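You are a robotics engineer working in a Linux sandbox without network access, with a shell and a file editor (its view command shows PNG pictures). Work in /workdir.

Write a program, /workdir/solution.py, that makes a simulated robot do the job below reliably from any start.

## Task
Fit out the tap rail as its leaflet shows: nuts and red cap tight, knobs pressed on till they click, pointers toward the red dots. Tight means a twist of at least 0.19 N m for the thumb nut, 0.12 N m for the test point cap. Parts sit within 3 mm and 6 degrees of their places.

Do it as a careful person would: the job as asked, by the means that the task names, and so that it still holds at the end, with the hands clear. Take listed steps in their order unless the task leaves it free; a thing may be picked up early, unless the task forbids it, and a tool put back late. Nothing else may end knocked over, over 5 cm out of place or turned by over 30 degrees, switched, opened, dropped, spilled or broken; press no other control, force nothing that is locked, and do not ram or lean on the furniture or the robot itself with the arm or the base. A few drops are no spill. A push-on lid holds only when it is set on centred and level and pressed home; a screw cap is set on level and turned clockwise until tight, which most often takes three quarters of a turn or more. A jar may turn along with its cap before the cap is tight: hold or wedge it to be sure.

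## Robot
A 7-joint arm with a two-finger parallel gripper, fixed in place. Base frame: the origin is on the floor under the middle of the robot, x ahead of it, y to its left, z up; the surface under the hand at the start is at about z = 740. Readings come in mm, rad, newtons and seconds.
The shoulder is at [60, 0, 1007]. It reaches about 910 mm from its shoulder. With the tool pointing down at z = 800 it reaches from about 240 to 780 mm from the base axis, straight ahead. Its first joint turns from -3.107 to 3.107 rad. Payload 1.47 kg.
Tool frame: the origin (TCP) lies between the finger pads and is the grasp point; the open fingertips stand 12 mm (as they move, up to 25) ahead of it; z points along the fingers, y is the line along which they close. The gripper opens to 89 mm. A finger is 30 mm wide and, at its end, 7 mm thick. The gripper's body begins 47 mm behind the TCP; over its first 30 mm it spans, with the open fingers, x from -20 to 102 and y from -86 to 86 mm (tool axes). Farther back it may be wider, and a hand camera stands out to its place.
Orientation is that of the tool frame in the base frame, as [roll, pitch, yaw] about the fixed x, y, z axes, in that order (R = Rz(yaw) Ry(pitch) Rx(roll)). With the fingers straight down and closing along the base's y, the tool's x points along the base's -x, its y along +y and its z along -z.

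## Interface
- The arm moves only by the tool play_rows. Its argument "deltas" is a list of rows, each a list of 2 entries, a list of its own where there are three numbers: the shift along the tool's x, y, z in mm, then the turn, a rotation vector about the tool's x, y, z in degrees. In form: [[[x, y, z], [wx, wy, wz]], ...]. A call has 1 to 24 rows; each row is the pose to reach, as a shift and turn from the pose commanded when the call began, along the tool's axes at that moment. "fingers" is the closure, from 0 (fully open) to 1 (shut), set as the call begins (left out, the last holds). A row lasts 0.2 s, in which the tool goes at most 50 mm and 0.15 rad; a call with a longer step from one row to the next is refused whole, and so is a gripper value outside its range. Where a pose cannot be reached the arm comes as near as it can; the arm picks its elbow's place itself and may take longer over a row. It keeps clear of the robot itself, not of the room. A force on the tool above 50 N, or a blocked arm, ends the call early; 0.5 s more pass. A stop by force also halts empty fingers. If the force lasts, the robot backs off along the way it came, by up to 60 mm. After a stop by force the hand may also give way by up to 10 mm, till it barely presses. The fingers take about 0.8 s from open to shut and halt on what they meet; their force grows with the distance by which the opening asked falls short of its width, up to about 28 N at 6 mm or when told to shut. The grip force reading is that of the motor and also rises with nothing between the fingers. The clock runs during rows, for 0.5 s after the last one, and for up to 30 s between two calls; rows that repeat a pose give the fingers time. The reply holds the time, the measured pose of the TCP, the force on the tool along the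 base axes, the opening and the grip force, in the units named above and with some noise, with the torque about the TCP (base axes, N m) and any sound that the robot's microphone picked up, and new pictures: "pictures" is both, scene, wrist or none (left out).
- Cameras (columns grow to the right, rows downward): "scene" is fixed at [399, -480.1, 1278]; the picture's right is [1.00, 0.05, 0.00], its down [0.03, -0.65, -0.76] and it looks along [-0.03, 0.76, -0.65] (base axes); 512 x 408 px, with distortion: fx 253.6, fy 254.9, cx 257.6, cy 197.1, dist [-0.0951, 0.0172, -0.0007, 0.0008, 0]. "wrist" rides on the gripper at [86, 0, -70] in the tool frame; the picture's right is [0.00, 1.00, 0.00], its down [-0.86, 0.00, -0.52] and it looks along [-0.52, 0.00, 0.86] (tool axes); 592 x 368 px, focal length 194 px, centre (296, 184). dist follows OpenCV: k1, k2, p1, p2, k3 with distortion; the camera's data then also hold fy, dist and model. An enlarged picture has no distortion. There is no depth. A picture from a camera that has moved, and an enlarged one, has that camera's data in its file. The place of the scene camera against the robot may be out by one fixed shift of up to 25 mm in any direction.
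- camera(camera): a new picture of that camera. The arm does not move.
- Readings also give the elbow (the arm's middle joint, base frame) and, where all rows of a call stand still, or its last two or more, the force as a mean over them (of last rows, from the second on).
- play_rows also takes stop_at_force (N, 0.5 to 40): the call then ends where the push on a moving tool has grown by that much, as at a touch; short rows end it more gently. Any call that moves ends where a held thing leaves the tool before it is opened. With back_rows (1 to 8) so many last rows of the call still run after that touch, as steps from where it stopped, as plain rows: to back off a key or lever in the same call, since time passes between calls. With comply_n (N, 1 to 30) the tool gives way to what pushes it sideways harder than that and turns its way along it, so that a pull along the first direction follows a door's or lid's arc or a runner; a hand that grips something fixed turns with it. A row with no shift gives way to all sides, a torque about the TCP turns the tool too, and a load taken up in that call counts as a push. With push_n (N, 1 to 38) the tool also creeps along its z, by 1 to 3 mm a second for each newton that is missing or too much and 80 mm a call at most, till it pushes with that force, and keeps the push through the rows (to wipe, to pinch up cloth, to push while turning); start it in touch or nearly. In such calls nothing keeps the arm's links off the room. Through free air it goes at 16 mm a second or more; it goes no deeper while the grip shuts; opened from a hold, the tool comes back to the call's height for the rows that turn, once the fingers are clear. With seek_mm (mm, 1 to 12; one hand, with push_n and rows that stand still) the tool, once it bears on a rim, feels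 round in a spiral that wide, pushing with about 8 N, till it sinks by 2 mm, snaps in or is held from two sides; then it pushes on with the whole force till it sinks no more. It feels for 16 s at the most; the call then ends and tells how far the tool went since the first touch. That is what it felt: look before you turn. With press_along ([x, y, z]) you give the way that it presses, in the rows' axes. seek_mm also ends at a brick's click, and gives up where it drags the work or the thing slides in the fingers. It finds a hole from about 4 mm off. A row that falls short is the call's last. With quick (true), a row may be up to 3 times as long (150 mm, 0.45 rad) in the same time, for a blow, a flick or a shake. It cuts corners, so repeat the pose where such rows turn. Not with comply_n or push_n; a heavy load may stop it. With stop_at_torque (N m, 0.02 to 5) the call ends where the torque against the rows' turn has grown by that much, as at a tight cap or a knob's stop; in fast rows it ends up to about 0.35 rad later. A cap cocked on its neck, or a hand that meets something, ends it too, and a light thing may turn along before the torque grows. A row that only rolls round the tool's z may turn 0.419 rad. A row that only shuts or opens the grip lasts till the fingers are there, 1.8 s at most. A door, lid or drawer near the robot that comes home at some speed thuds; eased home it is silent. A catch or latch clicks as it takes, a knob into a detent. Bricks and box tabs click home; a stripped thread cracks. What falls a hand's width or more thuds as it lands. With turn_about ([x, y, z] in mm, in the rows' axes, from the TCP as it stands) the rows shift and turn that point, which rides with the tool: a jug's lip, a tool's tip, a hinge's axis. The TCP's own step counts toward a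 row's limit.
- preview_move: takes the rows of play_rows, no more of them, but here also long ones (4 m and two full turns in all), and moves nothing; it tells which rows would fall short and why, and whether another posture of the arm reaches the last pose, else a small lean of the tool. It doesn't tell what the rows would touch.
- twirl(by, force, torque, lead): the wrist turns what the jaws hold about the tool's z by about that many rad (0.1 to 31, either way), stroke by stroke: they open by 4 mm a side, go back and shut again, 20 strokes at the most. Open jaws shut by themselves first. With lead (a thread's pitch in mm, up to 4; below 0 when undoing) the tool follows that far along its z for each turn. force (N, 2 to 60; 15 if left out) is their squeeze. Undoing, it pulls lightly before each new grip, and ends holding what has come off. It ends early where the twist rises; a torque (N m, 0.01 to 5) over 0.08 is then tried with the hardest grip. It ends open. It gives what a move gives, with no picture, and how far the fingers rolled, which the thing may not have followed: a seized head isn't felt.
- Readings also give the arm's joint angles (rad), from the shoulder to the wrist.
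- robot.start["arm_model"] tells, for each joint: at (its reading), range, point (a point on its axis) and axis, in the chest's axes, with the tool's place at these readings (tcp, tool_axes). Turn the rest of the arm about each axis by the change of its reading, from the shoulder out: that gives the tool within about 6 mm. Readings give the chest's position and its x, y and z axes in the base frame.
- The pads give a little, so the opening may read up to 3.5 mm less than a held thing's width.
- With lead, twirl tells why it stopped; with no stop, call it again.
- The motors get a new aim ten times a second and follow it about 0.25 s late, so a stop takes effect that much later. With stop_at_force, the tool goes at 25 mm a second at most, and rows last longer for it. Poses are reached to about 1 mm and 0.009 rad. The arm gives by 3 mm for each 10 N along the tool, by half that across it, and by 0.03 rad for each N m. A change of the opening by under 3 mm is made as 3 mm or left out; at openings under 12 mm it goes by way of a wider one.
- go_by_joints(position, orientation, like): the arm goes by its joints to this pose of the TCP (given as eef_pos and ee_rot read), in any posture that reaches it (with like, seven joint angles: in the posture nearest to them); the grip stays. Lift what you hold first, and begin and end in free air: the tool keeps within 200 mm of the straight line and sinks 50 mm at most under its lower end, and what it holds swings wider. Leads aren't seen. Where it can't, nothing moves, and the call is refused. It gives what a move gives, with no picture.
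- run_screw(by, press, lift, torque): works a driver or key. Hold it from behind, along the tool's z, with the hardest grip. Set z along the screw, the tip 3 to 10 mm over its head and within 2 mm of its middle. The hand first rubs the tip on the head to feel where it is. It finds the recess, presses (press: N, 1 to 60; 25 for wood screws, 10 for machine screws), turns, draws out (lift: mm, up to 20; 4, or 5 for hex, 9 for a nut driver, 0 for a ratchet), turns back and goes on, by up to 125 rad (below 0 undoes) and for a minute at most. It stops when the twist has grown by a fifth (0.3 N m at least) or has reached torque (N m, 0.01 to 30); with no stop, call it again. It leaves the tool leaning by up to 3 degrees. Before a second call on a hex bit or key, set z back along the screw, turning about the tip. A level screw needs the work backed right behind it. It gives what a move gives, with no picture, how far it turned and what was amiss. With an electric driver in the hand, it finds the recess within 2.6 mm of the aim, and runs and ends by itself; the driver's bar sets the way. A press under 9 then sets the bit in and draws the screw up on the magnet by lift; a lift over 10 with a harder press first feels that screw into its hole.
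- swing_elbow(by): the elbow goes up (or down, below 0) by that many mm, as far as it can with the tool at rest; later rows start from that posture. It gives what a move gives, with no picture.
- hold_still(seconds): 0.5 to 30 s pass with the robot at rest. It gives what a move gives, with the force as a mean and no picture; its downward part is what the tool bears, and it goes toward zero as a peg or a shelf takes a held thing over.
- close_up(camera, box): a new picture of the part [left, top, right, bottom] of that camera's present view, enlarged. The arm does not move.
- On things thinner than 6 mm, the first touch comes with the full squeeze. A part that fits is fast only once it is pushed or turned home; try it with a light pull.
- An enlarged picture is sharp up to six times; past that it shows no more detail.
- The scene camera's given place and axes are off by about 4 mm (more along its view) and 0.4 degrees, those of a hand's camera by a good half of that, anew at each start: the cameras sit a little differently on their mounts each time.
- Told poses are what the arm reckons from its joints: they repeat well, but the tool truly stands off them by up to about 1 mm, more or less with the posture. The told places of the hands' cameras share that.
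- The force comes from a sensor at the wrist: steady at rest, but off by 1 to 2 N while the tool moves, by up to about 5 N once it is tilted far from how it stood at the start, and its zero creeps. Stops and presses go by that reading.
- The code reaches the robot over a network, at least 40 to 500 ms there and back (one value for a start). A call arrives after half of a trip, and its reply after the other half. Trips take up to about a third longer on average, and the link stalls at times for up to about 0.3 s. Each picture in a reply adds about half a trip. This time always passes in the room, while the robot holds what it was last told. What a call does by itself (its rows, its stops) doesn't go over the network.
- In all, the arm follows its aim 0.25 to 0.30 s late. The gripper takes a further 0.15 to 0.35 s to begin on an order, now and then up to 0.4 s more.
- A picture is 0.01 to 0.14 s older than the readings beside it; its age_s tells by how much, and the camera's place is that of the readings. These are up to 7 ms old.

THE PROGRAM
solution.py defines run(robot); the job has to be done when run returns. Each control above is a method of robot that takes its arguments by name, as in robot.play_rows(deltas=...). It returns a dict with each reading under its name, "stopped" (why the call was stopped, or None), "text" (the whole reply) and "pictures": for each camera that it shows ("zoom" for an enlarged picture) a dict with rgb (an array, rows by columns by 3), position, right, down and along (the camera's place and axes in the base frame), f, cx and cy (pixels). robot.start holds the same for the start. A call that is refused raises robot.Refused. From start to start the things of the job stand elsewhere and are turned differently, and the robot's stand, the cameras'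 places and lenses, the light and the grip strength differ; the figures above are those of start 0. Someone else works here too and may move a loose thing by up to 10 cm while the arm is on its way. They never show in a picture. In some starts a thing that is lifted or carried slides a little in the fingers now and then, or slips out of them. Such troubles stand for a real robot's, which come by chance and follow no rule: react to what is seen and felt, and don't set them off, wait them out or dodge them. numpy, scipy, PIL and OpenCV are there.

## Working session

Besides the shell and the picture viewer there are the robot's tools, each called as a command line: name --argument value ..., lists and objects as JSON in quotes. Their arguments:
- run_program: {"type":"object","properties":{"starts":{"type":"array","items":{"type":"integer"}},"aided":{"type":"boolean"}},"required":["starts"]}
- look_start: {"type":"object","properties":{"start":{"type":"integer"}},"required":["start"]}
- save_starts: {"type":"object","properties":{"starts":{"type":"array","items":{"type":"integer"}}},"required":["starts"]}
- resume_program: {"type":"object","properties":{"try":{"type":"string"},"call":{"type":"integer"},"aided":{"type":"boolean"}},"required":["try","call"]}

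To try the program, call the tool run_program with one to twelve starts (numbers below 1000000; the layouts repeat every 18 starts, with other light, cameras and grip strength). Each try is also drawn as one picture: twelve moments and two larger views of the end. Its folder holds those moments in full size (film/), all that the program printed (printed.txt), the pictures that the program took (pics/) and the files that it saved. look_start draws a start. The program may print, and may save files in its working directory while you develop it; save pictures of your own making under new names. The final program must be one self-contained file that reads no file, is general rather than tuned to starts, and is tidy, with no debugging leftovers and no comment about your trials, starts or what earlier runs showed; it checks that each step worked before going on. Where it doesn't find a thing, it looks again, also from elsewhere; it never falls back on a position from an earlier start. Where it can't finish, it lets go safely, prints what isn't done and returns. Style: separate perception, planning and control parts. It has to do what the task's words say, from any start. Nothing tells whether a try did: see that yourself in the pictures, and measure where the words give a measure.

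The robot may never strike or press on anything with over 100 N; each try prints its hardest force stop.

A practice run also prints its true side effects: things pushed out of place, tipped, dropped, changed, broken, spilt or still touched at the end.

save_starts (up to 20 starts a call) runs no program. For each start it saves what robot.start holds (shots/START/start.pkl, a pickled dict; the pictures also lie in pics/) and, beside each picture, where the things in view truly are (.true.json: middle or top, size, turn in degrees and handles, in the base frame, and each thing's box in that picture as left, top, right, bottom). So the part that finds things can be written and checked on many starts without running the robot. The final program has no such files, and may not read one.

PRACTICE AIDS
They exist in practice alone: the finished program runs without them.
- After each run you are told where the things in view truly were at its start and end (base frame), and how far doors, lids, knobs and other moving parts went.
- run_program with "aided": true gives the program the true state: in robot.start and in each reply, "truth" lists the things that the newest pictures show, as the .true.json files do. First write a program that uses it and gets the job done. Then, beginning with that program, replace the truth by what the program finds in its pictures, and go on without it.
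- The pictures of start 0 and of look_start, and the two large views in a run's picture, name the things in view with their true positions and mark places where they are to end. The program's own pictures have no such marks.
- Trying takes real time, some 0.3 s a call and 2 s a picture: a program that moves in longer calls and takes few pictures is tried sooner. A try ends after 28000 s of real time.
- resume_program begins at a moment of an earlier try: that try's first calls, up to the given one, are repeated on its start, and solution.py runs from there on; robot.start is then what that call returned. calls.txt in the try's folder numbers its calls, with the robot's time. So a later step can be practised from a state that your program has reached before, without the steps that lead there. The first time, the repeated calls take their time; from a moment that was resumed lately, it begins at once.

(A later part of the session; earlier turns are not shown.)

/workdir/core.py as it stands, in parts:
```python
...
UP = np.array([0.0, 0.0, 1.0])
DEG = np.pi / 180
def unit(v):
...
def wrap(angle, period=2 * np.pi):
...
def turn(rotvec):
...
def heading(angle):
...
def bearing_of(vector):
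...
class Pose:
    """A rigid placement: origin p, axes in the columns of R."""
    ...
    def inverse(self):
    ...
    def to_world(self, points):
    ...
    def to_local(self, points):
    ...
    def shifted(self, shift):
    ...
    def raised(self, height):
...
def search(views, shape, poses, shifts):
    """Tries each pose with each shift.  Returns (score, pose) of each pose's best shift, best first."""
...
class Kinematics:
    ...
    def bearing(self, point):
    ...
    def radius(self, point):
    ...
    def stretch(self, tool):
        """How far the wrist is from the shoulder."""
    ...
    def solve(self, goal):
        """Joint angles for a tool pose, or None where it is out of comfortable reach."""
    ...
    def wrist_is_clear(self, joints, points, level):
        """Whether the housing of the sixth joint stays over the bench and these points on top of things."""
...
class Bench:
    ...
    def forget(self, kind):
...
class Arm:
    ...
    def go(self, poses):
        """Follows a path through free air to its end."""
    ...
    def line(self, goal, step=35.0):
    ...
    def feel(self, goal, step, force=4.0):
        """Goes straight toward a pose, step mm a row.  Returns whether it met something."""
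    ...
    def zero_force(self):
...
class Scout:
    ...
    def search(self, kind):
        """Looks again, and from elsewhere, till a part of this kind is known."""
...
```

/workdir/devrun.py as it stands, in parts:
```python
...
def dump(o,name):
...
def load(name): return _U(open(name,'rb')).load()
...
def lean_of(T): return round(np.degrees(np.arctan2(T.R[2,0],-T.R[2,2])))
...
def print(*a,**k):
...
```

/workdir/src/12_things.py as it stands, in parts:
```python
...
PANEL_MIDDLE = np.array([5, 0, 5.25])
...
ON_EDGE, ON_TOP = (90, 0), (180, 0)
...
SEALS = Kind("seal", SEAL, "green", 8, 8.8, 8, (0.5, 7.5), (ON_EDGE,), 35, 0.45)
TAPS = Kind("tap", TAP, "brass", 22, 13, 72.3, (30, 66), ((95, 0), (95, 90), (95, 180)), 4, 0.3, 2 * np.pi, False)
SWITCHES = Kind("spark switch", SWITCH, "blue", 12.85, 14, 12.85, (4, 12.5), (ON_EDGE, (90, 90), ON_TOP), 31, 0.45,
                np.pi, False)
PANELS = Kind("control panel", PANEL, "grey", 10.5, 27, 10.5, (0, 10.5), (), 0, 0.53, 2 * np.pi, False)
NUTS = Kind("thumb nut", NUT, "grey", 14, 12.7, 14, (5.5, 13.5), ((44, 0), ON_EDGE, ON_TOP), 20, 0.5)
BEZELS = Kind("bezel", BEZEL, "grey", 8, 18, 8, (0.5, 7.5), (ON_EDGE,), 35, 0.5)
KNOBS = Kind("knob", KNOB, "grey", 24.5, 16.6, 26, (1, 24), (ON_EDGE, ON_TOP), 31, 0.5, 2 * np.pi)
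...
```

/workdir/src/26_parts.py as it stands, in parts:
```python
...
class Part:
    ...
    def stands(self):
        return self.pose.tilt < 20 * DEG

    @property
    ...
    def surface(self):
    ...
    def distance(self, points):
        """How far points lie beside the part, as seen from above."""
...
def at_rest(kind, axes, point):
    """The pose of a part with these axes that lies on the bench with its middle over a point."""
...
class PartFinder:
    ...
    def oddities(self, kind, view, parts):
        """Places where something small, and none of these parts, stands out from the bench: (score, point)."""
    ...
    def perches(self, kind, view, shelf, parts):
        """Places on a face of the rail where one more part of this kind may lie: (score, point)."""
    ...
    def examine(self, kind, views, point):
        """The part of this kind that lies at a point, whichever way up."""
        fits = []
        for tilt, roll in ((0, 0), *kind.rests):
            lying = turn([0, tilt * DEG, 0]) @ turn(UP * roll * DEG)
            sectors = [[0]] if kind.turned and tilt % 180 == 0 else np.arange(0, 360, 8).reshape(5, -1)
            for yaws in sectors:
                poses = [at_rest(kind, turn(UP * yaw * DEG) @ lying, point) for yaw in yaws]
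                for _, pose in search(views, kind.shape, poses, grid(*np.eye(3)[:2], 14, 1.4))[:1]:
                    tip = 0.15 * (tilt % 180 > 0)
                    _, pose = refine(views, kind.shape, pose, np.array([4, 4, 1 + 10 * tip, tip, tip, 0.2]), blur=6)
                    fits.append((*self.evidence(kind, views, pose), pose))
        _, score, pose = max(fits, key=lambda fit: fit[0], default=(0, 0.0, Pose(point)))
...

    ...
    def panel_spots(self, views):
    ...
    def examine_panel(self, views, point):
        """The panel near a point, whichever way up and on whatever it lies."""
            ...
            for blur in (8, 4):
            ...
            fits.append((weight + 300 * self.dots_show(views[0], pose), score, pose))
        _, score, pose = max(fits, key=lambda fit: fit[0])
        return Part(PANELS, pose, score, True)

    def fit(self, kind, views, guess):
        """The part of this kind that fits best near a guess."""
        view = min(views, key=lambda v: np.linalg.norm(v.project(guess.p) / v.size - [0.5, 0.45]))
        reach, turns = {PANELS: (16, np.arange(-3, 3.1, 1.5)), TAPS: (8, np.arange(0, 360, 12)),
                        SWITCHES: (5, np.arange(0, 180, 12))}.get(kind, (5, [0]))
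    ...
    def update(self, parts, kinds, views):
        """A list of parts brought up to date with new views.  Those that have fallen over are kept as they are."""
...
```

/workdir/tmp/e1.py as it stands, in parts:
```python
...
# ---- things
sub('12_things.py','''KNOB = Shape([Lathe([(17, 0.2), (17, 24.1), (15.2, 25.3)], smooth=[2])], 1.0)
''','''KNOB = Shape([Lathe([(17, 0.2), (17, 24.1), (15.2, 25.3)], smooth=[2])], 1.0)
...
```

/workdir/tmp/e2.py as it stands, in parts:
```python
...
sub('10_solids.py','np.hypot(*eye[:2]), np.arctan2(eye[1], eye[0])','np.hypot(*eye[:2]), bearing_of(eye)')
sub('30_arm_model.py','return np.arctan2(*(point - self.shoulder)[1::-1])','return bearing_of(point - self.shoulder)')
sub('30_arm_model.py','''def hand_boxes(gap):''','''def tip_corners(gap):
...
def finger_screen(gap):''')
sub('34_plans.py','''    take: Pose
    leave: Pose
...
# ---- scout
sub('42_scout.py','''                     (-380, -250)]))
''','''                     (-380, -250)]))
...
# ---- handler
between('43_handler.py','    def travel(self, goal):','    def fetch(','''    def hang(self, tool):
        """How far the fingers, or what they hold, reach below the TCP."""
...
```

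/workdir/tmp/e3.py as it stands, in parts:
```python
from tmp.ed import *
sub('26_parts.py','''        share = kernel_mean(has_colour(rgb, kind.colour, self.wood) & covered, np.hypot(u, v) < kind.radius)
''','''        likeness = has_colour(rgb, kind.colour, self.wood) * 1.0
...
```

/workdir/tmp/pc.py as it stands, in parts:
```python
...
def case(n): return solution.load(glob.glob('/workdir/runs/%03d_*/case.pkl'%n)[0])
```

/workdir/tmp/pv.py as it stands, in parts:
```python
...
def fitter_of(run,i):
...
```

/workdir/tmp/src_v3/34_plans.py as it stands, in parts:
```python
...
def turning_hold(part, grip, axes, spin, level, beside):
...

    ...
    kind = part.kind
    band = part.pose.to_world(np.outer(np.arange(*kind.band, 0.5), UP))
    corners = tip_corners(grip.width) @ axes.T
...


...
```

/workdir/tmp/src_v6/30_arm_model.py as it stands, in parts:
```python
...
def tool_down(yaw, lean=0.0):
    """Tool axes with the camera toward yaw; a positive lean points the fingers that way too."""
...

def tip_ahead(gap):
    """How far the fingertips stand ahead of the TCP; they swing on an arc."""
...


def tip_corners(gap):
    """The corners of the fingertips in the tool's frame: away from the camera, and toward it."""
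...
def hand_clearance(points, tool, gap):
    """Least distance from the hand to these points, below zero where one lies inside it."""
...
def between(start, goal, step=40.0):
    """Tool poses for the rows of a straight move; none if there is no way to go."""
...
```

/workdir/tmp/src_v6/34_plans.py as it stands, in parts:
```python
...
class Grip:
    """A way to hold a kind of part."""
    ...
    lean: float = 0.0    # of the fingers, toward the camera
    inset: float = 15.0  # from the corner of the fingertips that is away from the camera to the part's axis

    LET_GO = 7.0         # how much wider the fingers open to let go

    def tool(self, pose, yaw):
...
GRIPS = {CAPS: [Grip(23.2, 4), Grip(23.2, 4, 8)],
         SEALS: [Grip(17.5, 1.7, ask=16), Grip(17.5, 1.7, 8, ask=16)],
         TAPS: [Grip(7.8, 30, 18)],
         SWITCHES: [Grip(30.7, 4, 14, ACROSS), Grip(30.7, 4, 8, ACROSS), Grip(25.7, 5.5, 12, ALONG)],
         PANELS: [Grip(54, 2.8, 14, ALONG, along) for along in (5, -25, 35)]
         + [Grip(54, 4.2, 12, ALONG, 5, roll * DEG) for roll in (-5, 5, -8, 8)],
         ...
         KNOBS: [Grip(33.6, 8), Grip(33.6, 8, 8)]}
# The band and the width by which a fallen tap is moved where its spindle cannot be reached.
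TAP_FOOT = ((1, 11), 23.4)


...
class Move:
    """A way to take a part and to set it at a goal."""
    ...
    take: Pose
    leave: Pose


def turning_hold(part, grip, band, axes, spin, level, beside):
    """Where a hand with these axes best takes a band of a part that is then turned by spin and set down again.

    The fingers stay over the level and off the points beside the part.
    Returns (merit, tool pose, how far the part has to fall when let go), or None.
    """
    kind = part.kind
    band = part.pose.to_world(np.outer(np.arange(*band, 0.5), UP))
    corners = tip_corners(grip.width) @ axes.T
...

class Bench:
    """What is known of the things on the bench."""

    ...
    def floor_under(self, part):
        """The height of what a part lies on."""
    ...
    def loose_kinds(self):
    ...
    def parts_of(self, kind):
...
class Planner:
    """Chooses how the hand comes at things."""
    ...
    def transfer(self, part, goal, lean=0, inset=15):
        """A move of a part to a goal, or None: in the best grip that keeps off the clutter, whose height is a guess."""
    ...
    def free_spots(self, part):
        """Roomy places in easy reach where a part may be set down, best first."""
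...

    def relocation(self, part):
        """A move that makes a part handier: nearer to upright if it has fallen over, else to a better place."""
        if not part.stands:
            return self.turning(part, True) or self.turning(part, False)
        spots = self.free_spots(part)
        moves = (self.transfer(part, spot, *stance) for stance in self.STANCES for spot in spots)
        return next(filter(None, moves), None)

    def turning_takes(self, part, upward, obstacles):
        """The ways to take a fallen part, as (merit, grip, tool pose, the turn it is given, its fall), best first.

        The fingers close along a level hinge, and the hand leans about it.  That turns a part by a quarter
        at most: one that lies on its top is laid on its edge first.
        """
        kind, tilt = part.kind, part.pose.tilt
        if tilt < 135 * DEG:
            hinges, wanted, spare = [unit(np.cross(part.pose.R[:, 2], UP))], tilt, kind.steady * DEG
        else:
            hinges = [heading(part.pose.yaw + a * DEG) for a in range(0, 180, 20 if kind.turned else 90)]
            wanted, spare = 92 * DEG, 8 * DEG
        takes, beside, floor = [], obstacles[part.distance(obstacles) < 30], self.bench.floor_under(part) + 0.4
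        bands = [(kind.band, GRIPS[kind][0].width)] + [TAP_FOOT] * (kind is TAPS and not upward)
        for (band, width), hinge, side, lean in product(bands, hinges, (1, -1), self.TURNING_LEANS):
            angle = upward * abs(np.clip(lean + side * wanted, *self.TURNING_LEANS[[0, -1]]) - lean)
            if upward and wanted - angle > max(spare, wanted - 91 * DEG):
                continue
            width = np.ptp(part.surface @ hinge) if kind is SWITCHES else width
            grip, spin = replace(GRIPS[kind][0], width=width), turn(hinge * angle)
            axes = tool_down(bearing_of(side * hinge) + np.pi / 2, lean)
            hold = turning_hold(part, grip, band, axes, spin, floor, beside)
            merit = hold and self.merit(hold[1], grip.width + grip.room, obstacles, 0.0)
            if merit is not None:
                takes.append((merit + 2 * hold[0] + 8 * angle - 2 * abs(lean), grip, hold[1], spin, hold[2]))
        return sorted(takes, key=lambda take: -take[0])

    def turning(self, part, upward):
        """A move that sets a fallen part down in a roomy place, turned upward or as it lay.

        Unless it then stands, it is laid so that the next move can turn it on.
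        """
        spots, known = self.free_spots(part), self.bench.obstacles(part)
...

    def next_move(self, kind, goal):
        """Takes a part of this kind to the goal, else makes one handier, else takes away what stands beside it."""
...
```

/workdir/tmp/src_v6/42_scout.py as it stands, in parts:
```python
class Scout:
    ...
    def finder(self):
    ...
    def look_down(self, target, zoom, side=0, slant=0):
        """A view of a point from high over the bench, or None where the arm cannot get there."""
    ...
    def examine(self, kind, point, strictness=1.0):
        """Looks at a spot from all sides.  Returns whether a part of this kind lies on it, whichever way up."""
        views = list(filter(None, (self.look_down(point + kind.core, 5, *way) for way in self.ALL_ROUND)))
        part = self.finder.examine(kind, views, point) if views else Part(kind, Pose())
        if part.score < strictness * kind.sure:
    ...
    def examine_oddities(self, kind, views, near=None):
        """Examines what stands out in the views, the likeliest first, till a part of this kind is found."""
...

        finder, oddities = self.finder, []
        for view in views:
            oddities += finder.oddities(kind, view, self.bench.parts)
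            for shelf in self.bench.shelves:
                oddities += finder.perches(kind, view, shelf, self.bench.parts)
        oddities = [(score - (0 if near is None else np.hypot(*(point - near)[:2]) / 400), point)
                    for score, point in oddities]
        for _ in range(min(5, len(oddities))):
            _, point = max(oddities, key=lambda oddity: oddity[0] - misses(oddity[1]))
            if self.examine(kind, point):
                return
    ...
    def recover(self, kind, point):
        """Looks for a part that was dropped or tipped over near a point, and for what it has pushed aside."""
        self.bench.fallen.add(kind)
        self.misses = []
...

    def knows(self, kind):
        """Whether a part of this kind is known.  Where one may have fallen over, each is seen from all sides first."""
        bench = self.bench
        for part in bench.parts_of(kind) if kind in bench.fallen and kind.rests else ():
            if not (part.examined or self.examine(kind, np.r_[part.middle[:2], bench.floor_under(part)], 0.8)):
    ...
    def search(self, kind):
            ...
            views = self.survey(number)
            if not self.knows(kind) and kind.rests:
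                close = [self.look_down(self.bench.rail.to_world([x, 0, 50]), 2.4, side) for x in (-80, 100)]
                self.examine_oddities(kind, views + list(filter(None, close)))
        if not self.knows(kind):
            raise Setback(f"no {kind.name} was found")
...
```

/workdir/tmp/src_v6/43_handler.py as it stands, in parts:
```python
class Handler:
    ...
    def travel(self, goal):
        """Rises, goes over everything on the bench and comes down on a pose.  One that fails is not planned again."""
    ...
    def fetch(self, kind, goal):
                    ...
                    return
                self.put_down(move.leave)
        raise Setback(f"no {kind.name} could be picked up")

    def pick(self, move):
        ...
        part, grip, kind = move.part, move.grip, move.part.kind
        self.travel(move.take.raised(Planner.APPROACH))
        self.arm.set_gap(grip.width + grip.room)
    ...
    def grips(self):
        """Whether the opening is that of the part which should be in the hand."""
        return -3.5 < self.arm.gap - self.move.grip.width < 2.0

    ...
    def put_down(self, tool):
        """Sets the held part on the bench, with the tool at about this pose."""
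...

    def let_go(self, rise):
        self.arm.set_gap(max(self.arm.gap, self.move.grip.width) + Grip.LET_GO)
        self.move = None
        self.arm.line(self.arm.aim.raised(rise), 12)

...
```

View /workdir/tmp/a.png

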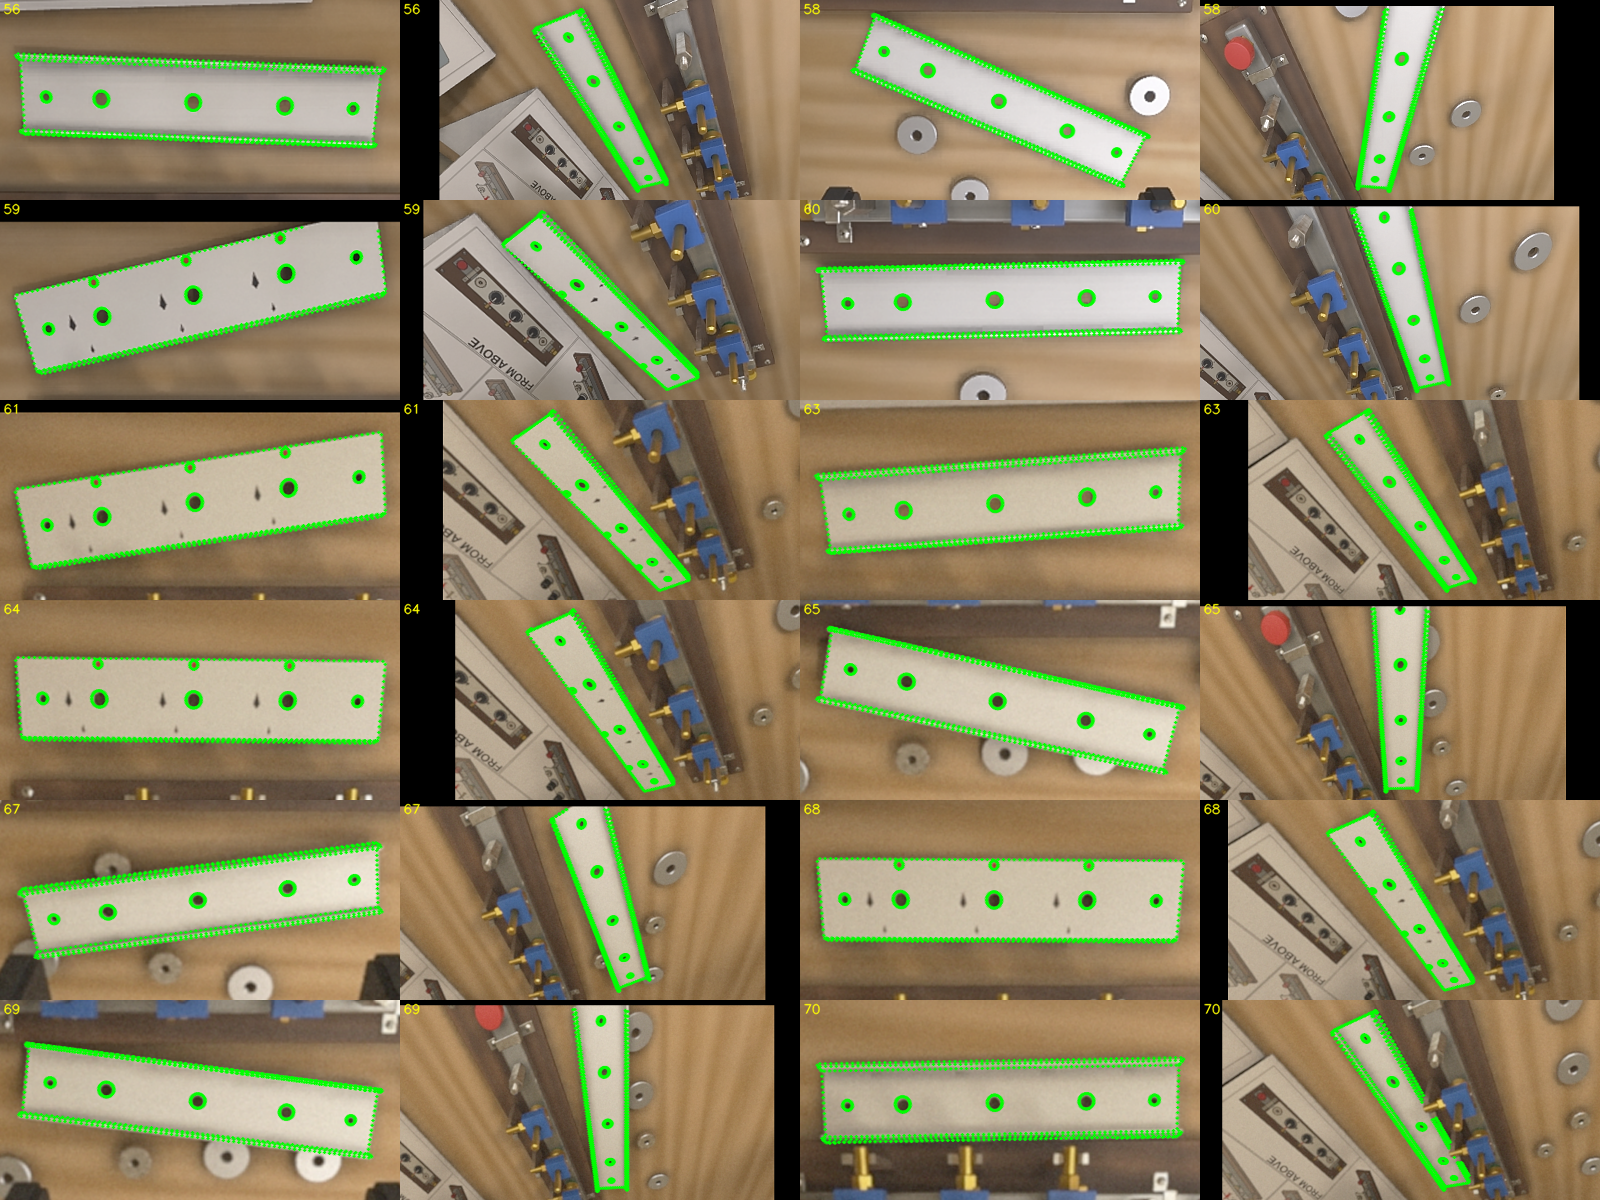

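```bash
cd /workdir; cat > tmp/e.py <<'E'
from tmp.ed import *
sub('12_things.py','''(0, 10.5), (), 0, 0.53''','''(0, 10.5), (ON_TOP,), 0, 0.53''')
sub('26_parts.py','''        return self.pose.tilt < 20 * DEG
''','''        """Whether it is the right way up; a panel that is not level lies on something."""
        return self.pose.tilt < (0.1 if self.kind is PANELS else 20) * DEG
''')
sub('26_parts.py','''        _, score, pose = max(fits, key=lambda fit: fit[0])
        return Part(PANELS, pose, score, True)
''','''        _, score, pose = max(fits, key=lambda fit: fit[0])
        middle = pose.to_world(PANELS.core)
        if middle[2] < self.rail.p[2] + 8:
            flat = turn(UP * pose.yaw) @ turn([np.pi * (pose.tilt > 90 * DEG), 0, 0])
            pose = at_rest(PANELS, flat, np.r_[middle[:2], self.rail.p[2] - 0.4])
        return Part(PANELS, pose, score, True)
''')
sub('26_parts.py','''        """The part of this kind that lies at a point, whichever way up."""
        fits = []
''','''        """The part of this kind that lies at a point, whichever way up."""
        if kind is PANELS:
            return self.examine_panel(views, point)
        fits = []
''')
sub('30_arm_model.py','''def tip_ahead(gap):''','''def backed(tool, way):
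    """A tool pose drawn back, as nearly straight up as the plane of the pads allows."""
    return tool.shifted(way * unit(UP - tool.R[2, 1] * tool.R[:, 1]))


def tip_ahead(gap):''')
sub('34_plans.py','''to the part's axis

''','''to the part's axis
    play: float = 3.5    # how much less than the width the opening may read

''')
sub('34_plans.py','''# The band and the width by which a fallen tap is moved where its spindle cannot be reached.
TAP_FOOT = ((1, 11), 23.4)
''','')
sub('34_plans.py','''    leave: Pose


def turning_hold(part, grip, band, axes, spin, level, beside):
    """Where a hand with these axes best takes a band of a part that is then turned by spin and set down again.
''','''    leave: Pose
    swing: tuple = ()  # the tool poses that turn a panel over: through the air,
    arc: tuple = ()    # and with its far end on the bench


def turning_hold(part, grip, axes, spin, level, beside):
    """Where a hand with these axes best takes a part that is then turned by spin and set down again.
''')
sub('34_plans.py','''np.arange(*band, 0.5)''','''np.arange(*kind.band, 0.5)''')
sub('34_plans.py','''class Bench:
''','''def pinches(part, axes, level):
    """Where the pads of a hand with these axes, kept over a level, bear on opposite sides of a part.

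    Returns (merit, width, tool pose, height of the lowest fingertip) of each, best first.
    """
    local, found = part.surface @ axes, []
    for x in np.arange(local[:, 0].min(), local[:, 0].max(), 5.0):
        strip = local[abs(local[:, 0] - x) < 15]
        for depth in np.arange(4, 30, 1.5):
            tip = strip[:, 2].min() + depth
            held = strip[strip[:, 2] < tip]
            low, high = held[:, 1].min(), held[:, 1].max()
            width, tips = high - low, axes @ [x, (low + high) / 2, tip]
            lowest = tips[2] - abs(axes[2, :2]) @ [16, width / 2 + 14]
            if width > 70 or lowest < level + 1.2:
                break
            sides = [held[abs(held[:, 1] - y) < 1][:, [0, 2]] - [x, tip] for y in (low, high)]
            bite = min(np.minimum(15 - abs(side[:, 0]), -side[:, 1]).max() for side in sides)
            apart = np.maximum(*(side.min(0) for side in sides)) - np.minimum(*(side.max(0) for side in sides))
            askew = np.linalg.norm(np.maximum(apart, 0)) / max(width, 1)
            if width > 5 and bite > 2.5 and askew < 0.25:
                merit = min(bite, 7) - 15 * askew - 0.05 * (abs(x - part.middle @ axes[:, 0]) + depth)
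                found.append((merit, width, Pose(tips - axes[:, 2] * tip_ahead(width), axes), lowest))
    return sorted(found, key=lambda pinch: -pinch[0])


def flip_of(part, ahead, level):
    """The move that turns a panel which lies on its face end over end, in its own place.

    The hand takes it by one end, leaning ahead, and swings it through till it hangs past the vertical.
    Then its far end comes down on the bench and it pivots between the pads as the hand sinks.
    """
    grip, length, middle = GRIPS[PANELS][0], 250.0, part.pose.to_world(PANEL_MIDDLE)
    pivot = tip_corners(grip.width)[0] + [4, 0, -4]

    def tool(far, lift, angle, lean):
        axes = tool_down(bearing_of(ahead), lean * DEG)
        point = np.r_[middle[:2], level + 6.8 + lift] + far * ahead
        return Pose(point + length * (np.sin(angle * DEG) * UP - np.cos(angle * DEG) * ahead) - axes @ pivot, axes)

    swing = [tool(*way) for way in np.linspace((135, Planner.APPROACH, 0, 42), (-95, 30, 115, -73), 18)]
    arc = [tool(*way) for way in np.linspace((-95, 0, 115, -73), (-135, 0, 180, -10), 9)]
    goal = at_rest(PANELS, turn(np.cross(UP, ahead) * np.pi) @ part.pose.R, np.r_[middle[:2], level])
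    return Move(part, grip, goal, tool(135, 0, 0, 42), arc[-1], tuple(swing), tuple(arc))


class Bench:
''')
between('34_plans.py','''    def relocation(self, part):''','''    def next_move(''','''    def relocation(self, part):
        """A move that makes a part handier: nearer to upright if it has fallen over, else to a better place."""
        if part.stands:
            spots = self.free_spots(part)
            moves = (self.transfer(part, spot, *stance) for stance in self.STANCES for spot in spots)
            return next(filter(None, moves), None)
        known = self.bench.obstacles(part)
        obstacles = np.vstack([known, self.bench.clutter])
        if part.kind is PANELS:
            flips = self.flips(part, obstacles) if part.pose.tilt > 179.9 * DEG else []
            move = flips[0][1] if flips else None
        else:
            move = self.laying(part, self.turning_takes(part, obstacles), obstacles)
        return move or self.laying(part, self.plain_takes(part, known), obstacles)

    def flips(self, part, obstacles):
        """The ways to turn a panel over where it lies, as (merit, move), best first."""
        found = []
        for side in (-1, 1):
            move = flip_of(part, side * heading(part.pose.yaw), self.bench.level)
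            tools = (move.take, *move.swing[::3], *move.arc[::2])
            merits = [self.merit(tool, move.grip.width + move.grip.room, obstacles, 0.0) for tool in tools]
            if None not in merits:
                found.append((min(merits), move))
        return sorted(found, key=lambda flip: -flip[0])

    def turning_takes(self, part, obstacles):
        """The ways to take a fallen part, as (merit, grip, tool pose, the turn it is given, its fall), best first.

        The fingers close along a level hinge, and the hand leans about it.  That turns a part by a quarter
        at most: one that lies on its top is laid on its edge first.
        """
        kind, tilt = part.kind, part.pose.tilt
        if tilt < 135 * DEG:
            hinges, wanted, spare = [unit(np.cross(part.pose.R[:, 2], UP))], tilt, kind.steady * DEG
        else:
            hinges = [heading(part.pose.yaw + a * DEG) for a in range(0, 180, 20 if kind.turned else 90)]
            wanted, spare = 92 * DEG, 8 * DEG
        takes, beside, floor = [], obstacles[part.distance(obstacles) < 30], self.bench.floor_under(part) + 0.4
        for hinge, side, lean in product(hinges, (1, -1), self.TURNING_LEANS):
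            angle = abs(np.clip(lean + side * wanted, *self.TURNING_LEANS[[0, -1]]) - lean)
            if wanted - angle > max(spare, wanted - 91 * DEG):
                continue
            width = np.ptp(part.surface @ hinge) if kind is SWITCHES else GRIPS[kind][0].width
            grip, spin = replace(GRIPS[kind][0], width=width), turn(hinge * angle)
            axes = tool_down(bearing_of(side * hinge) + np.pi / 2, lean)
            hold = turning_hold(part, grip, axes, spin, floor, beside)
            merit = hold and self.merit(hold[1], grip.width + grip.room, obstacles, 0.0)
            if merit is not None:
                takes.append((merit + 2 * hold[0] + 8 * angle - 2 * abs(lean), grip, hold[1], spin, hold[2]))
        return sorted(takes, key=lambda take: -take[0])

    def plain_takes(self, part, obstacles):
        """The ways to take a fallen part anyhow, listed like turning_takes.  It stays as it lay; a panel is levelled."""
        long = part.pose.R[:, 0 if part.kind is PANELS else abs(part.pose.R[2]).argmin()]
        spin = turn(np.cross(long, unit(long * [1, 1, 0])))
        takes, beside = [], np.vstack([obstacles[part.distance(obstacles) < 30], part.surface[::3]])
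        yaws = range(0, 360, 180 if part.kind is PANELS else 15)
        for yaw, roll, lean in product(yaws, (0, -12, 12, -25, 25), (0, -15, 15, 30)):
            axes = tool_down(bearing_of(long) + yaw * DEG, lean * DEG) @ turn([roll * DEG, 0, 0])
            for firm, width, tool, lowest in pinches(part, axes, self.bench.level)[:60]:
                grip = Grip(width, 0, ask=0.9 * width * (part.kind is SEALS), play=3.5 + 0.2 * width)
                if hand_clearance(beside, tool, width + grip.room) > 2:
                    merit = self.merit(tool, width + grip.room, obstacles, 0.0)
                    fall = max(0.0, (part.surface @ spin[2]).min() - lowest - tool.p @ (spin[2] - UP) + 1.5)
                    if merit is not None:
                        takes.append((merit + 2 * firm - 0.08 * (abs(roll) + abs(lean)), grip, tool, spin, fall))
                    break
        return sorted(takes, key=lambda take: -take[0])

    def laying(self, part, takes, obstacles):
        """A move by one of these takes that sets a fallen part down in a roomy place.

        Unless it then stands, it is laid so that the next move can turn it on.
        """
        spots, panel = self.free_spots(part), part.kind is PANELS
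        for _, grip, take, spin, fall in takes[:4]:
            moves = []
            for spot, yaw in product(spots, np.arange(0, 360, 180 if panel else 24) * DEG):
                axes = turn(UP * (spot.yaw - part.pose.yaw + yaw)) @ spin @ part.pose.R
                laid = Part(part.kind, at_rest(part.kind, axes, spot.p))
                leave = laid.pose.raised(fall) @ part.pose.inverse() @ take
                merit = self.merit(leave, grip.width + Grip.LET_GO, obstacles, 0.0)
                if merit is not None and laid.pose.tilt > 40 * DEG:
                    onward = (self.flips if panel else self.turning_takes)(laid, obstacles)
                    merit = merit + onward[0][0] if onward else None
                if merit is not None:
                    moves.append((merit, Move(part, grip, laid.pose, take, leave)))
            if moves:
                return max(moves, key=lambda move: move[0])[1]
        return None

''')
sub('42_scout.py','''        views = list(filter(None, (self.look_down(point + kind.core, 5, *way) for way in self.ALL_ROUND)))
''','''        zoom = 1.6 if kind is PANELS else 5
        views = list(filter(None, (self.look_down(point + kind.core, zoom, *way) for way in self.ALL_ROUND)))
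''')
between('42_scout.py','''        finder, oddities = self.finder, []''','''        oddities = [(score -''','''        finder, oddities = self.finder, []
        if kind is PANELS:
            spots = [spot.p for spot in finder.panel_spots(views)] + [self.bench.rail.p]
            any(self.examine(kind, spot) for spot in spots)
            return
        for view in views:
            oddities += finder.oddities(kind, view, self.bench.parts)
            for shelf in self.bench.shelves:
                oddities += finder.perches(kind, view, shelf, self.bench.parts)
''')
between('42_scout.py','''        self.bench.fallen.add(kind)''','''    def knows(''','''        self.bench.fallen.update(self.bench.loose_kinds() if kind is PANELS else [kind])
        self.misses = []
        point = np.r_[point[:2], self.bench.level]
        view = self.look_down(point, 1.8)
        if view is None:
            return
        self.examine_oddities(kind, [view], point)
        kinds = [other for other in self.bench.loose_kinds() if other not in (kind, PANELS)]
        self.bench.parts = self.finder.update(self.bench.parts, kinds, [view])

''')
sub('42_scout.py','''if kind in bench.fallen and kind.rests else ():''','''if kind in bench.fallen else ():''')
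sub('42_scout.py','''if not self.knows(kind) and kind.rests:''','''if not self.knows(kind):''')
sub('43_handler.py','''                self.put_down(move.leave)
        raise''','''                if move.arc:
                    self.turn_over(move)
                else:
                    self.put_down(move.leave)
        raise''')
sub('43_handler.py','''self.travel(move.take.raised(Planner.APPROACH))''','''self.travel(backed(move.take, Planner.APPROACH))''')
sub('43_handler.py','''return -3.5 < self.arm.gap''','''return -self.move.grip.play < self.arm.gap''')
sub('43_handler.py','''self.arm.line(self.arm.aim.raised(rise), 12)''','''self.arm.line(backed(self.arm.aim, rise), 12)''')
sub('43_handler.py','''    def let_go(self, rise):''','''    def turn_over(self, move):
        """Swings the held panel through and lays it down on its other side."""
        arm = self.arm
        arm.go(list(move.swing))
        arm.zero_force()
        for tool in move.arc:
            if arm.feel(tool, 5, 15):
                break
        self.let_go(30)
        self.scout.recover(PANELS, move.goal.p)

    def let_go(self, rise):''')
E
./py tmp/e.py; ./mkexp
cat > tmp/t1.py <<'E'
from tmp.pc import *
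import time
def desc(m):
    if m is None: return 'NONE'
    T=m.take
    return '%s w %.1f take %s lean %d roll %d leave %s goal tilt %d'%('FLIP' if m.arc else 'move',m.grip.width,m.part.pose.to_local(T.to_world([0,0,tip_ahead(m.grip.width)])),solution.lean_of(T),np.degrees(np.arcsin(T.R[2,1])),m.leave.p,m.goal.tilt/DEG)
if __name__=='__main__':
  f,_,_=case(66); t=time.time()
  part=f.bench.parts_of(TAPS)[0]
  known=f.bench.obstacles(part)
  tk=f.planner.plain_takes(part,known); print(len(tk),time.time()-t)
  for m,g,T,s,fall in tk[:8]: print('%.1f w %.1f'%(m,g.width),part.pose.to_local(T.to_world([0,0,tip_ahead(g.width)])),'y',part.pose.R.T@T.R[:,1],'z',T.R[:,2],'fall %.1f'%fall,'clut %.1f'%hand_clearance(f.bench.clutter,T,g.width+14))
  t=time.time(); print(desc(f.planner.relocation(part)),time.time()-t)
  for n in (56,58,60,63,65,67,69,70):
    f,p,views=case(n); views=[v for v in views if v]
    F=f.handler.scout.finder; part=F.examine_panel(views,p); b=f.bench
    b.parts=F.update([part]+b.parts,[NUTS,BEZELS,KNOBS],views[:1]); t=time.time()
    solution.dump((f,p,views),'tmp/pcase%d.pkl'%n)
    print(n,len(b.parts),len(f.planner.free_spots(part)),desc(f.planner.relocation(part)),'%.1fs'%(time.time()-t))
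E
./py tmp/t1.py
```

```text
93 2.8739893436431885
23.1 w 25.6 [-6.79  8.65 12.81] y [-0.02 -0.    1.  ] z [ 0.19  0.17 -0.97] fall 0.0 clut 9.6
23.1 w 35.4 [ 2.61  2.16 15.63] y [-0.03 -0.71  0.71] z [ 0.26 -0.02 -0.97] fall 0.0 clut 26.3
22.7 w 25.7 [-3.3  -3.72 12.8 ] y [-0.02 -0.    1.  ] z [ 0.38  0.33 -0.87] fall 0.0 clut 19.9
21.5 w 34.5 [ 0.05  3.86 15.38] y [-0.03 -0.5   0.87] z [ 0.49  0.1  -0.87] fall 0.0 clut 21.7
21.4 w 35.4 [-1.06  5.81 19.13] y [-0.03 -0.71  0.71] z [ 0.5  -0.03 -0.87] fall 0.0 clut 21.6
20.9 w 35.4 [ 2.74  1.81 15.28] y [ 0.03  0.71 -0.71] z [ 0.26 -0.02 -0.97] fall 0.0 clut 26.8
20.6 w 28.3 [-7.49  2.98 24.12] y [-0.03 -0.87  0.5 ] z [ 0.25 -0.08 -0.97] fall 0.0 clut 12.0
20.2 w 27.2 [-5.67  3.78 13.67] y [-0.22 -0.05  0.97] z [ 0.33  0.01 -0.94] fall 0.0 clut 13.8
move w 25.6 take [-6.79  8.65 12.81] lean 15 roll 0 leave [325.26 375.7  784.25] goal tilt 91 3.48227596282959
56 9 4 NONE 5.4s
58 9 4 NONE 4.8s
60 9 4 NONE 0.7s
63 9 4 NONE 5.5s
65 7 4 NONE 6.3s
67 7 4 NONE 5.6s
69 8 4 NONE 6.6s
70 8 4 NONE 6.4s
```

```bash
cd /workdir; cat > tmp/t2.py <<'E'
from tmp.pc import *
for n in (58,65):
    f,p,views=solution.load('tmp/pcase%d.pkl'%n); b=f.bench; P=f.planner; K=P.kinematics
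    part=b.parts_of(PANELS)[0]; known=b.obstacles(part); obs=np.vstack([known,b.clutter])
    print(n,'takes',len(P.plain_takes(part,known)),[ (b.rail.to_local(s.p)[:2],round(K.radius(s.p))) for s in P.free_spots(part)])
    s=P.free_spots(part)[0]
    laid=Part(PANELS,at_rest(PANELS,s.R@turn([np.pi,0,0]),s.p))
    for side in (-1,1):
        m=flip_of(laid,side*heading(laid.pose.yaw),b.level)
        for T in (m.take,*m.swing[::3],*m.arc[::2]):
            j=K.solve(T); E=K.EASY; K.EASY=E*0+[-9,9]; j2=K.solve(T); K.EASY=E
            print('  ',side,solution.lean_of(T),'z %.0f'%(T.p[2]-b.level),'str %.0f'%K.stretch(T.raised(80)),'clear %.1f'%hand_clearance(obs,T,68),'ok' if j is not None else 'NO',j2, j is not None and K.wrist_is_clear(j,obs,b.level))
E
./py tmp/t2.py
```

```text
58 takes 8 [(array([-195., -260.]), 413), (array([-255., -260.]), 459), (array([-300., -260.]), 496), (array([-15., -80.]), 471)]
   -1 42 z 28 str 275 clear 44.1 ok [ 0.29  0.04  0.    2.78  1.49  0.7  -2.65] True
   -1 42 z 108 str 293 clear 60.0 ok [ 0.26 -0.3   0.    2.84  1.16  0.78 -2.25] True
   -1 22 z 186 str 365 clear 60.0 NO [ 0.35 -0.59  0.    2.75  0.46  0.9  -1.5 ] False
   -1 1 z 250 str 449 clear 60.0 ok [ 0.57 -0.52  0.    2.46  0.02  1.19 -1.01] True
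   -1 -19 z 292 str 525 clear 60.0 ok [ 0.82 -0.26  0.    2.1  -0.22  1.54 -0.72] True
   -1 -39 z 306 str 586 clear 60.0 ok [ 1.01  0.1   0.    1.74 -0.36  1.89 -0.57] True
   -1 -59 z 287 str 630 clear 60.0 ok [ 1.12  0.51  0.    1.35 -0.48  2.21 -0.54] True
   -1 -73 z 228 str 644 clear 60.0 ok [ 1.17  0.84  0.    1.12 -0.55  2.35 -0.53] True
   -1 -57 z 195 str 669 clear 60.0 ok [ 1.17  0.86  0.    1.03 -0.41  2.17 -0.47] True
   -1 -42 z 147 str 662 clear 60.0 ok [ 1.14  0.76  0.    1.22 -0.29  1.83 -0.41] True
   -1 -26 z 88 str 622 clear 60.0 ok [ 1.1   0.62  0.    1.55 -0.2   1.37 -0.39] True
   -1 -10 z 23 str 555 clear 37.8 ok [ 1.04  0.54  0.    1.91 -0.12  0.85 -0.45] True
   1 42 z 28 str 650 clear 29.7 ok [ 1.14  0.94  0.    1.26 -0.28  1.63  2.79] True
   1 42 z 108 str 658 clear 60.0 ok [ 1.14  0.82  0.    1.23 -0.29  1.77  2.76] True
   1 22 z 186 str 641 clear 60.0 ok [ 1.1   0.48  0.    1.49 -0.17  1.51  2.71] True
   1 1 z 250 str 602 clear 60.0 ok [ 1.01  0.13  0.    1.8  -0.01  1.23  2.59] True
   1 -19 z 292 str 539 clear 60.0 ok [ 0.89 -0.18  0.    2.13  0.25  0.95  2.33] True
   1 -39 z 306 str 457 clear 60.0 ok [ 0.72 -0.44  0.    2.43  0.72  0.79  1.87] True
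   1 -59 z 287 str 366 clear 60.0 NO [ 0.47 -0.55  0.    2.66  1.27  0.93  1.26] False
   1 -73 z 228 str 298 clear 24.7 ok [ 0.24 -0.38  0.    2.79  1.54  1.19  0.77] True
   1 -57 z 195 str 308 clear 60.0 ok [ 0.19 -0.46  0.    2.81  1.25  1.06  0.94] True
   1 -42 z 147 str 311 clear 60.0 ok [ 0.25 -0.45  0.    2.83  1.02  0.85  1.08] True
   1 -26 z 88 str 307 clear 60.0 ok [ 0.4  -0.31  0.    2.85  0.83  0.57  1.27] True
   1 -10 z 23 str 314 clear 41.9 ok [ 0.57 -0.03  0.    2.82  0.53  0.29  1.64] True
65 takes 10 [(array([ -75., -260.]), 335), (array([-120., -260.]), 362), (array([-165., -260.]), 391), (array([-210., -260.]), 423)]
   -1 42 z 28 str 304 clear 47.5 ok [-1.8   0.07  0.    2.74  1.03  0.86 -2.7 ] True
   -1 42 z 108 str 321 clear 60.0 ok [-1.85 -0.24  0.    2.76  0.84  1.05 -2.44] True
   -1 22 z 186 str 368 clear 60.0 NO [-1.71 -0.59  0.    2.71  0.42  1.11 -1.92] False
   -1 1 z 250 str 423 clear 60.0 NO [-1.42 -0.66  0.    2.55  0.03  1.25 -1.43] False
   -1 -19 z 292 str 472 clear 60.0 ok [-1.05 -0.52  0.    2.33 -0.29  1.5  -1.01] True
   -1 -39 z 306 str 508 clear 60.0 ok [-0.77 -0.23  0.    2.11 -0.46  1.77 -0.74] True
   -1 -59 z 287 str 533 clear 60.0 ok [-0.59  0.13  0.    1.9  -0.56  2.   -0.58] True
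   -1 -73 z 228 str 538 clear 60.0 ok [-0.53  0.43  0.    1.79 -0.58  2.07 -0.48] True
   -1 -57 z 195 str 562 clear 60.0 ok [-0.53  0.42  0.    1.74 -0.46  1.88 -0.46] True
   -1 -42 z 147 str 555 clear 60.0 ok [-0.56  0.37  0.    1.84 -0.36  1.57 -0.44] True
   -1 -26 z 88 str 518 clear 60.0 ok [-0.62  0.3   0.    2.06 -0.28  1.17 -0.46] True
   -1 -10 z 23 str 455 clear 40.6 ok [-0.71  0.28  0.    2.32 -0.18  0.68 -0.56] True
   1 42 z 28 str 540 clear 42.0 ok [-0.56  0.59  0.    1.88 -0.38  1.34  2.79] True
   1 42 z 108 str 550 clear 60.0 ok [-0.56  0.44  0.    1.86 -0.36  1.5   2.74] True
   1 22 z 186 str 543 clear 60.0 ok [-0.62  0.12  0.    2.   -0.22  1.34  2.61] True
   1 1 z 250 str 521 clear 60.0 ok [-0.75 -0.19  0.    2.17 -0.02  1.18  2.4 ] True
   1 -19 z 292 str 480 clear 60.0 ok [-0.95 -0.47  0.    2.36  0.31  1.07  2.06] True
   1 -39 z 306 str 426 clear 60.0 NO [-1.27 -0.64  0.    2.54  0.73  1.13  1.59] False
   1 -59 z 287 str 365 clear 60.0 NO [-1.68 -0.6   0.    2.66  1.05  1.41  1.09] False
   1 -73 z 228 str 319 clear 6.8 ok [-1.88 -0.31  0.    2.72  1.15  1.55  0.68] True
   1 -57 z 195 str 337 clear 60.0 ok [-1.92 -0.36  0.    2.7   0.93  1.4   0.75] True
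   1 -42 z 147 str 336 clear 60.0 ok [-1.85 -0.37  0.    2.74  0.77  1.15  0.82] True
   1 -26 z 88 str 316 clear 60.0 ok [-1.69 -0.32  0.    2.83  0.65  0.8   0.96] True
   1 -10 z 23 str 294 clear 52.8 ok [-1.44 -0.11  0.    2.89  0.49  0.38  1.24] True
```

```bash
cd /workdir; python3 - <<'E'
import pickle,glob
s=pickle.load(open(sorted(glob.glob('shots/*/start.pkl'))[0],'rb')); print(s['arm_model']['range'])
import re
d={}
for f in sorted(glob.glob('runs/*/ck10.pkl')):
    st=int(re.search(r'start(\d+)',f).group(1)); d[st%18]=f.split('/')[1]
print(len(d),d)
E
```

```text
[[-3.05433, 3.05433], [-2.02458, 2.05949], [-3.05433, 3.05433], [-0.05236, 3.15905], [-3.05433, 3.05433], [-1.65806, 3.10669], [-3.05433, 3.05433]]
18 {14: '055_start86', 0: '037_start36', 1: '037_start37', 2: '055_start92', 3: '055_start93', 4: '029_start22', 5: '042_start59', 6: '029_start24', 7: '052_start61', 8: '052_start62', 10: '052_start64', 11: '052_start65', 9: '052_start63', 12: '052_start66', 13: '052_start67', 15: '052_start69', 16: '052_start70', 17: '052_start71'}
```

```bash
cd /workdir; cat > tmp/t2.py <<'E'
from tmp.pc import *
import re,time
from multiprocessing import Pool
d={}
for f in sorted(glob.glob('runs/*/ck10.pkl')):
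    st=int(re.search(r'start(\d+)',f).group(1)); d[st%18]=f.split('/')[1]
def job(k):
    f=fitter_of(d[k],10); b=f.bench; P=f.planner; K=P.kinematics; b.bumps=[]
    b.forget(PANELS); obs=np.vstack([b.obstacles(),b.clutter]); tree=cKDTree(obs[:,:2])
    out=['%d r %.0f off %.0f'%(k,K.radius(b.rail.p),wrap(b.rail.yaw+np.pi/2-K.bearing(b.rail.p))/DEG)]
    for y in range(-80,-261,-30):
        row=''
        for dy in (0,30,-30):
          for x in range(-300,301,30):
            p=b.rail.to_world([x,y,0]); yaw=b.rail.yaw+dy*DEG
            room=tree.query((p+np.outer(np.arange(-115,126,30),heading(yaw)))[:,:2])[0].min()-27
            if room<10: row+='.'; continue
            laid=Part(PANELS,at_rest(PANELS,turn(UP*yaw)@turn([np.pi,0,0]),p))
            row+='o12'[len(P.flips(laid,obs))]
          row+='  '
        out.append('   '+row)
    return '\n'.join(out)
if __name__=='__main__':
    for r in Pool(6).map(job,sorted(d)): print(r)
E
time ./py tmp/t2.py
```

```text
0 r 533 off -2
   .....................  .....................  ....o................  
   .....................  .....................  .....oo..............  
   oooo12...............  ooo..................  .....ooooo...........  
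   o1222121.............  1....................  ....ooooooo1.........  
   ......21111ooooo.....  ......1.....oooo.....  ...ooooooooooo.......  
   .......ooooooooo.....  ....oo11o.oooooo.....  ....oooooooooooo.....  
   ......oooooooooo.....  ...ooooooooooooo.....  ......oooooooooo.....  
1 r 537 off -7
   .....ooo.............  .....................  ....o................  
   .....222.............  .....................  .....oo..............  
   oooo12221............  oooooooo.............  .....o...oooo........  
   oo1221o1111ooooo.....  12111112.............  ...........ooo.......  
   oo1o2................  oo1oo111.......o.....  ooo..........ooo.....  
   o1...................  oooooo.......ooo.....  ooo...........oo.....  
   oo...................  oooo........oooo.....  ooooo................  
2 r 553 off -11
   .....................  .....................  .....................  
   .....................  .....................  .....................  
   .....................  oo...................  .....................  
   .....................  o..............oo....  .....................  
   o.........oooooo.....  .............oooo....  ooooo................  
   ooo121o1oooooooo.....  ............ooooo....  ooooooo...oo.o.......  
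   oooooooooooooooo.....  o..oooooooooooooo....  ooooooooooooooooo....  
3 r 545 off -12
   .....ooooo...........  .....................  .....................  
   .....................  .....................  .....................  
   .....................  oo...................  .............oo......  
   .....................  1....................  ..............oo.....  
   .....................  .....................  oo............oo.....  
   ooo11................  .............ooo.....  ooo..................  
   oooooo.........o.....  ..ooo.......oooo.....  ..ooo...oo...........  
4 r 546 off -6
   .....oooo............  .....................  .....................  
   .....................  .....................  .....................  
   oo...................  oooo.................  ....o................  
   ooo..................  12o..................  ......o..............  
   ooo.........oooo.....  o....................  oo...................  
   o............ooo.....  ............o.oo.....  ooo......o...........  
   .............ooo.....  ..........oooooo.....  ooooo......ooooo.....  
5 r 553 off -11
   .....................  .....................  .....................  
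   .....................  .....................  .....................  
   o....................  ooo..................  .....................  
   oo...................  11..............o....  ....oo...............  
   ooo12................  oo....1.......ooo....  oooooooo.............  
   ooo12o...............  oo...o.......oooo....  ooooooooo............  
   oooooooooooooooo.....  oooooo.....oooooo....  ooooooooooo.....o....  
6 r 584 off -1
   ........o............  .....................  .....................  
   ........2............  ................o....  .....................  
   .........21ooooo.....  .........o......o....  ..........ooooo......  
   .....................  .......o11...........  ............oooo.....  
   .....................  ......11.............  oo............oo.....  
   o1...................  ....ooo.......oo.....  oo.............o.....  
   1....................  ..ooo........ooo.....  ooo.............o....  
7 r 533 off -2
   .....oo..............  .....................  ....o................  
   .....................  .....................  .....o...............  
   o....................  ooooo................  .......o.............  
   .....................  121............o.....  .....................  
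   o...........oooo.....  oo...........ooo.....  oooo.................  
   1ooooooooooooooo.....  o........ooooooo.....  oooooo.....oo..o.....  
   oooooooooooooooo.....  o....ooooooooooo.....  oooooooo...oo..o.....  
8 r 537 off -7
   .....................  .....................  .....................  
   .....................  .....................  .....................  
   oooo1................  o....................  .....o...............  
   oo1221o2221ooooo.....  1....................  ....ooo........o.....  
   oo122222211ooooo.....  oo.oo....11ooo.o.....  oooooooooooo...o.....  
   o11ooooooooooooo.....  oooooooo1ooooooo.....  oooooooooooooooo.....  
   oooooooooooooooo.....  .ooooooooooooooo.....  ooooooooooooooooo....  
9 r 537 off -7
   .....oo..............  .....................  ....o................  
   .....222.............  .....................  .....oo..............  
   oooo12221o...........  oooooooo.............  .......oooooo........  
   oo1..........ooo.....  1211111..............  .........oooooo......  
   oo............oo.....  ooooo................  oooo.......ooooo.....  
   o1...........ooo.....  oooo......oooooo.....  oooooo......oooo.....  
   ooo.........oooo.....  ooo......ooooooo.....  oooooooo......oo.....  
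10 r 546 off -12
   .....................  .....................  .....................  
   .....................  .....................  .....................  
   ooo..................  oooo.................  .....oo..............  
   oooo.................  121o.................  ....oooo.............  
   oooo1222111ooooo.....  oo1o......1....oo....  oooooooooo......o....  
   ooo11ooooooooooo.....  oooo.....oooooooo....  oooooooooooooo.oo....  
   oooooooooooooooo.....  ooooooooooooooooo....  ooooooooooooooooo....  
11 r 558 off -17
   .....................  .....................  .....................  
   .....................  .....................  .....................  
   oo..........ooo......  oo...................  .....o......o........  
   oooooo11111ooooo.....  oo.....2......o......  ....oooo....ooo......  
   ooooo121111ooooo.....  oo1..o111o11o1oo.....  oooooooooo..oooo.....  
   ooooo1oooooooooo.....  oooooooooooooooo.....  oooooooooooooooo.....  
   oooooooooooooooo.....  oooooooooooooooo.....  oooooooooooooooo.....  
12 r 545 off 5
   .....................  .....................  .....................  
   .....................  .....................  .....................  
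   1o...................  ooo..................  ...............o.....  
   22.............o.....  121..................  ....o..........o.....  
   221..................  oo.............o.....  oooooo.........oo....  
   1o21.................  oo............ooo....  ooooooo........o.....  
   ooooo................  ooo.........oooo.....  ooooooooo.......o....  
13 r 545 off -12
   .....................  .....................  .....................  
   .....................  .....................  .....................  
   o....................  ooo..................  .....................  
   oo...................  1....................  .....o......o........  
   ..........1ooooo.....  o....................  ............ooo......  
   ..........oooooo.....  ........o.....oo.....  o.......o..ooooo.....  
   .........ooooooo.....  ......oooooooooo.....  ooo......ooooooo.....  
14 r 583 off -2
   .....................  .....................  .....................  
   .....................  .....................  .....................  
   .....................  ....ooo........o.....  .....................  
   oo12...........o.....  ...1o........2o......  .....................  
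   o1221.........oo.....  .ooo.......1oooo.....  oooo....o......o.....  
   o1222221111ooooo.....  oooo.....ooooooo.....  ooooooooooo....o.....  
   12222221111ooooo.....  ooooo..ooooooooo.....  ..oooooooooo...o.....  
15 r 559 off -17
   .....................  .....................  .....................  
   .....oo1.............  .....................  .....................  
   oooo.................  oooooooo.............  .....................  
   oooo.................  oo1111...............  ....oo...............  
   oooo...........o.....  oooo............o....  oooooooo.............  
   ooooo1oooooooooo.....  oooo........o.ooo....  oooooooooo....oo.....  
   oooooooooooooooo.....  oooo...oooooooooo....  oooooooooooo..ooo....  
16 r 546 off -6
   .....................  .....................  ....o................  
   .....2...............  .....................  .....o...............  
   oooo121o22...........  oooooo...............  ..........o..........  
   o....................  12111................  ............o........  
   .....................  ooo............o.....  ooo...........oo.....  
   .....................  o............ooo.....  oooo.................  
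   oooooooooooooooo.....  o..........ooooo.....  oooooo...............  
17 r 594 off -11
   .........o...........  .....................  .....................  
   .....................  .....................  .....................  
   oooooo1o1............  ....oooooo...........  .........ooo.........  
   ooooo12111...........  ..11111211...........  ....o...oo111o.......  
   oooo1221111ooooo.....  oo1ooo1111...........  oooooooooooooooo.....  
   oooo1222111ooooo.....  oooooooooo..o..o.....  oooooooooooooooo.....  
   ooo12222221ooooo.....  oooooooooooooooo.....  oooooooooooooooo.....  
real	3m29.846s
user	6m17.807s
sys	0m14.690s
```

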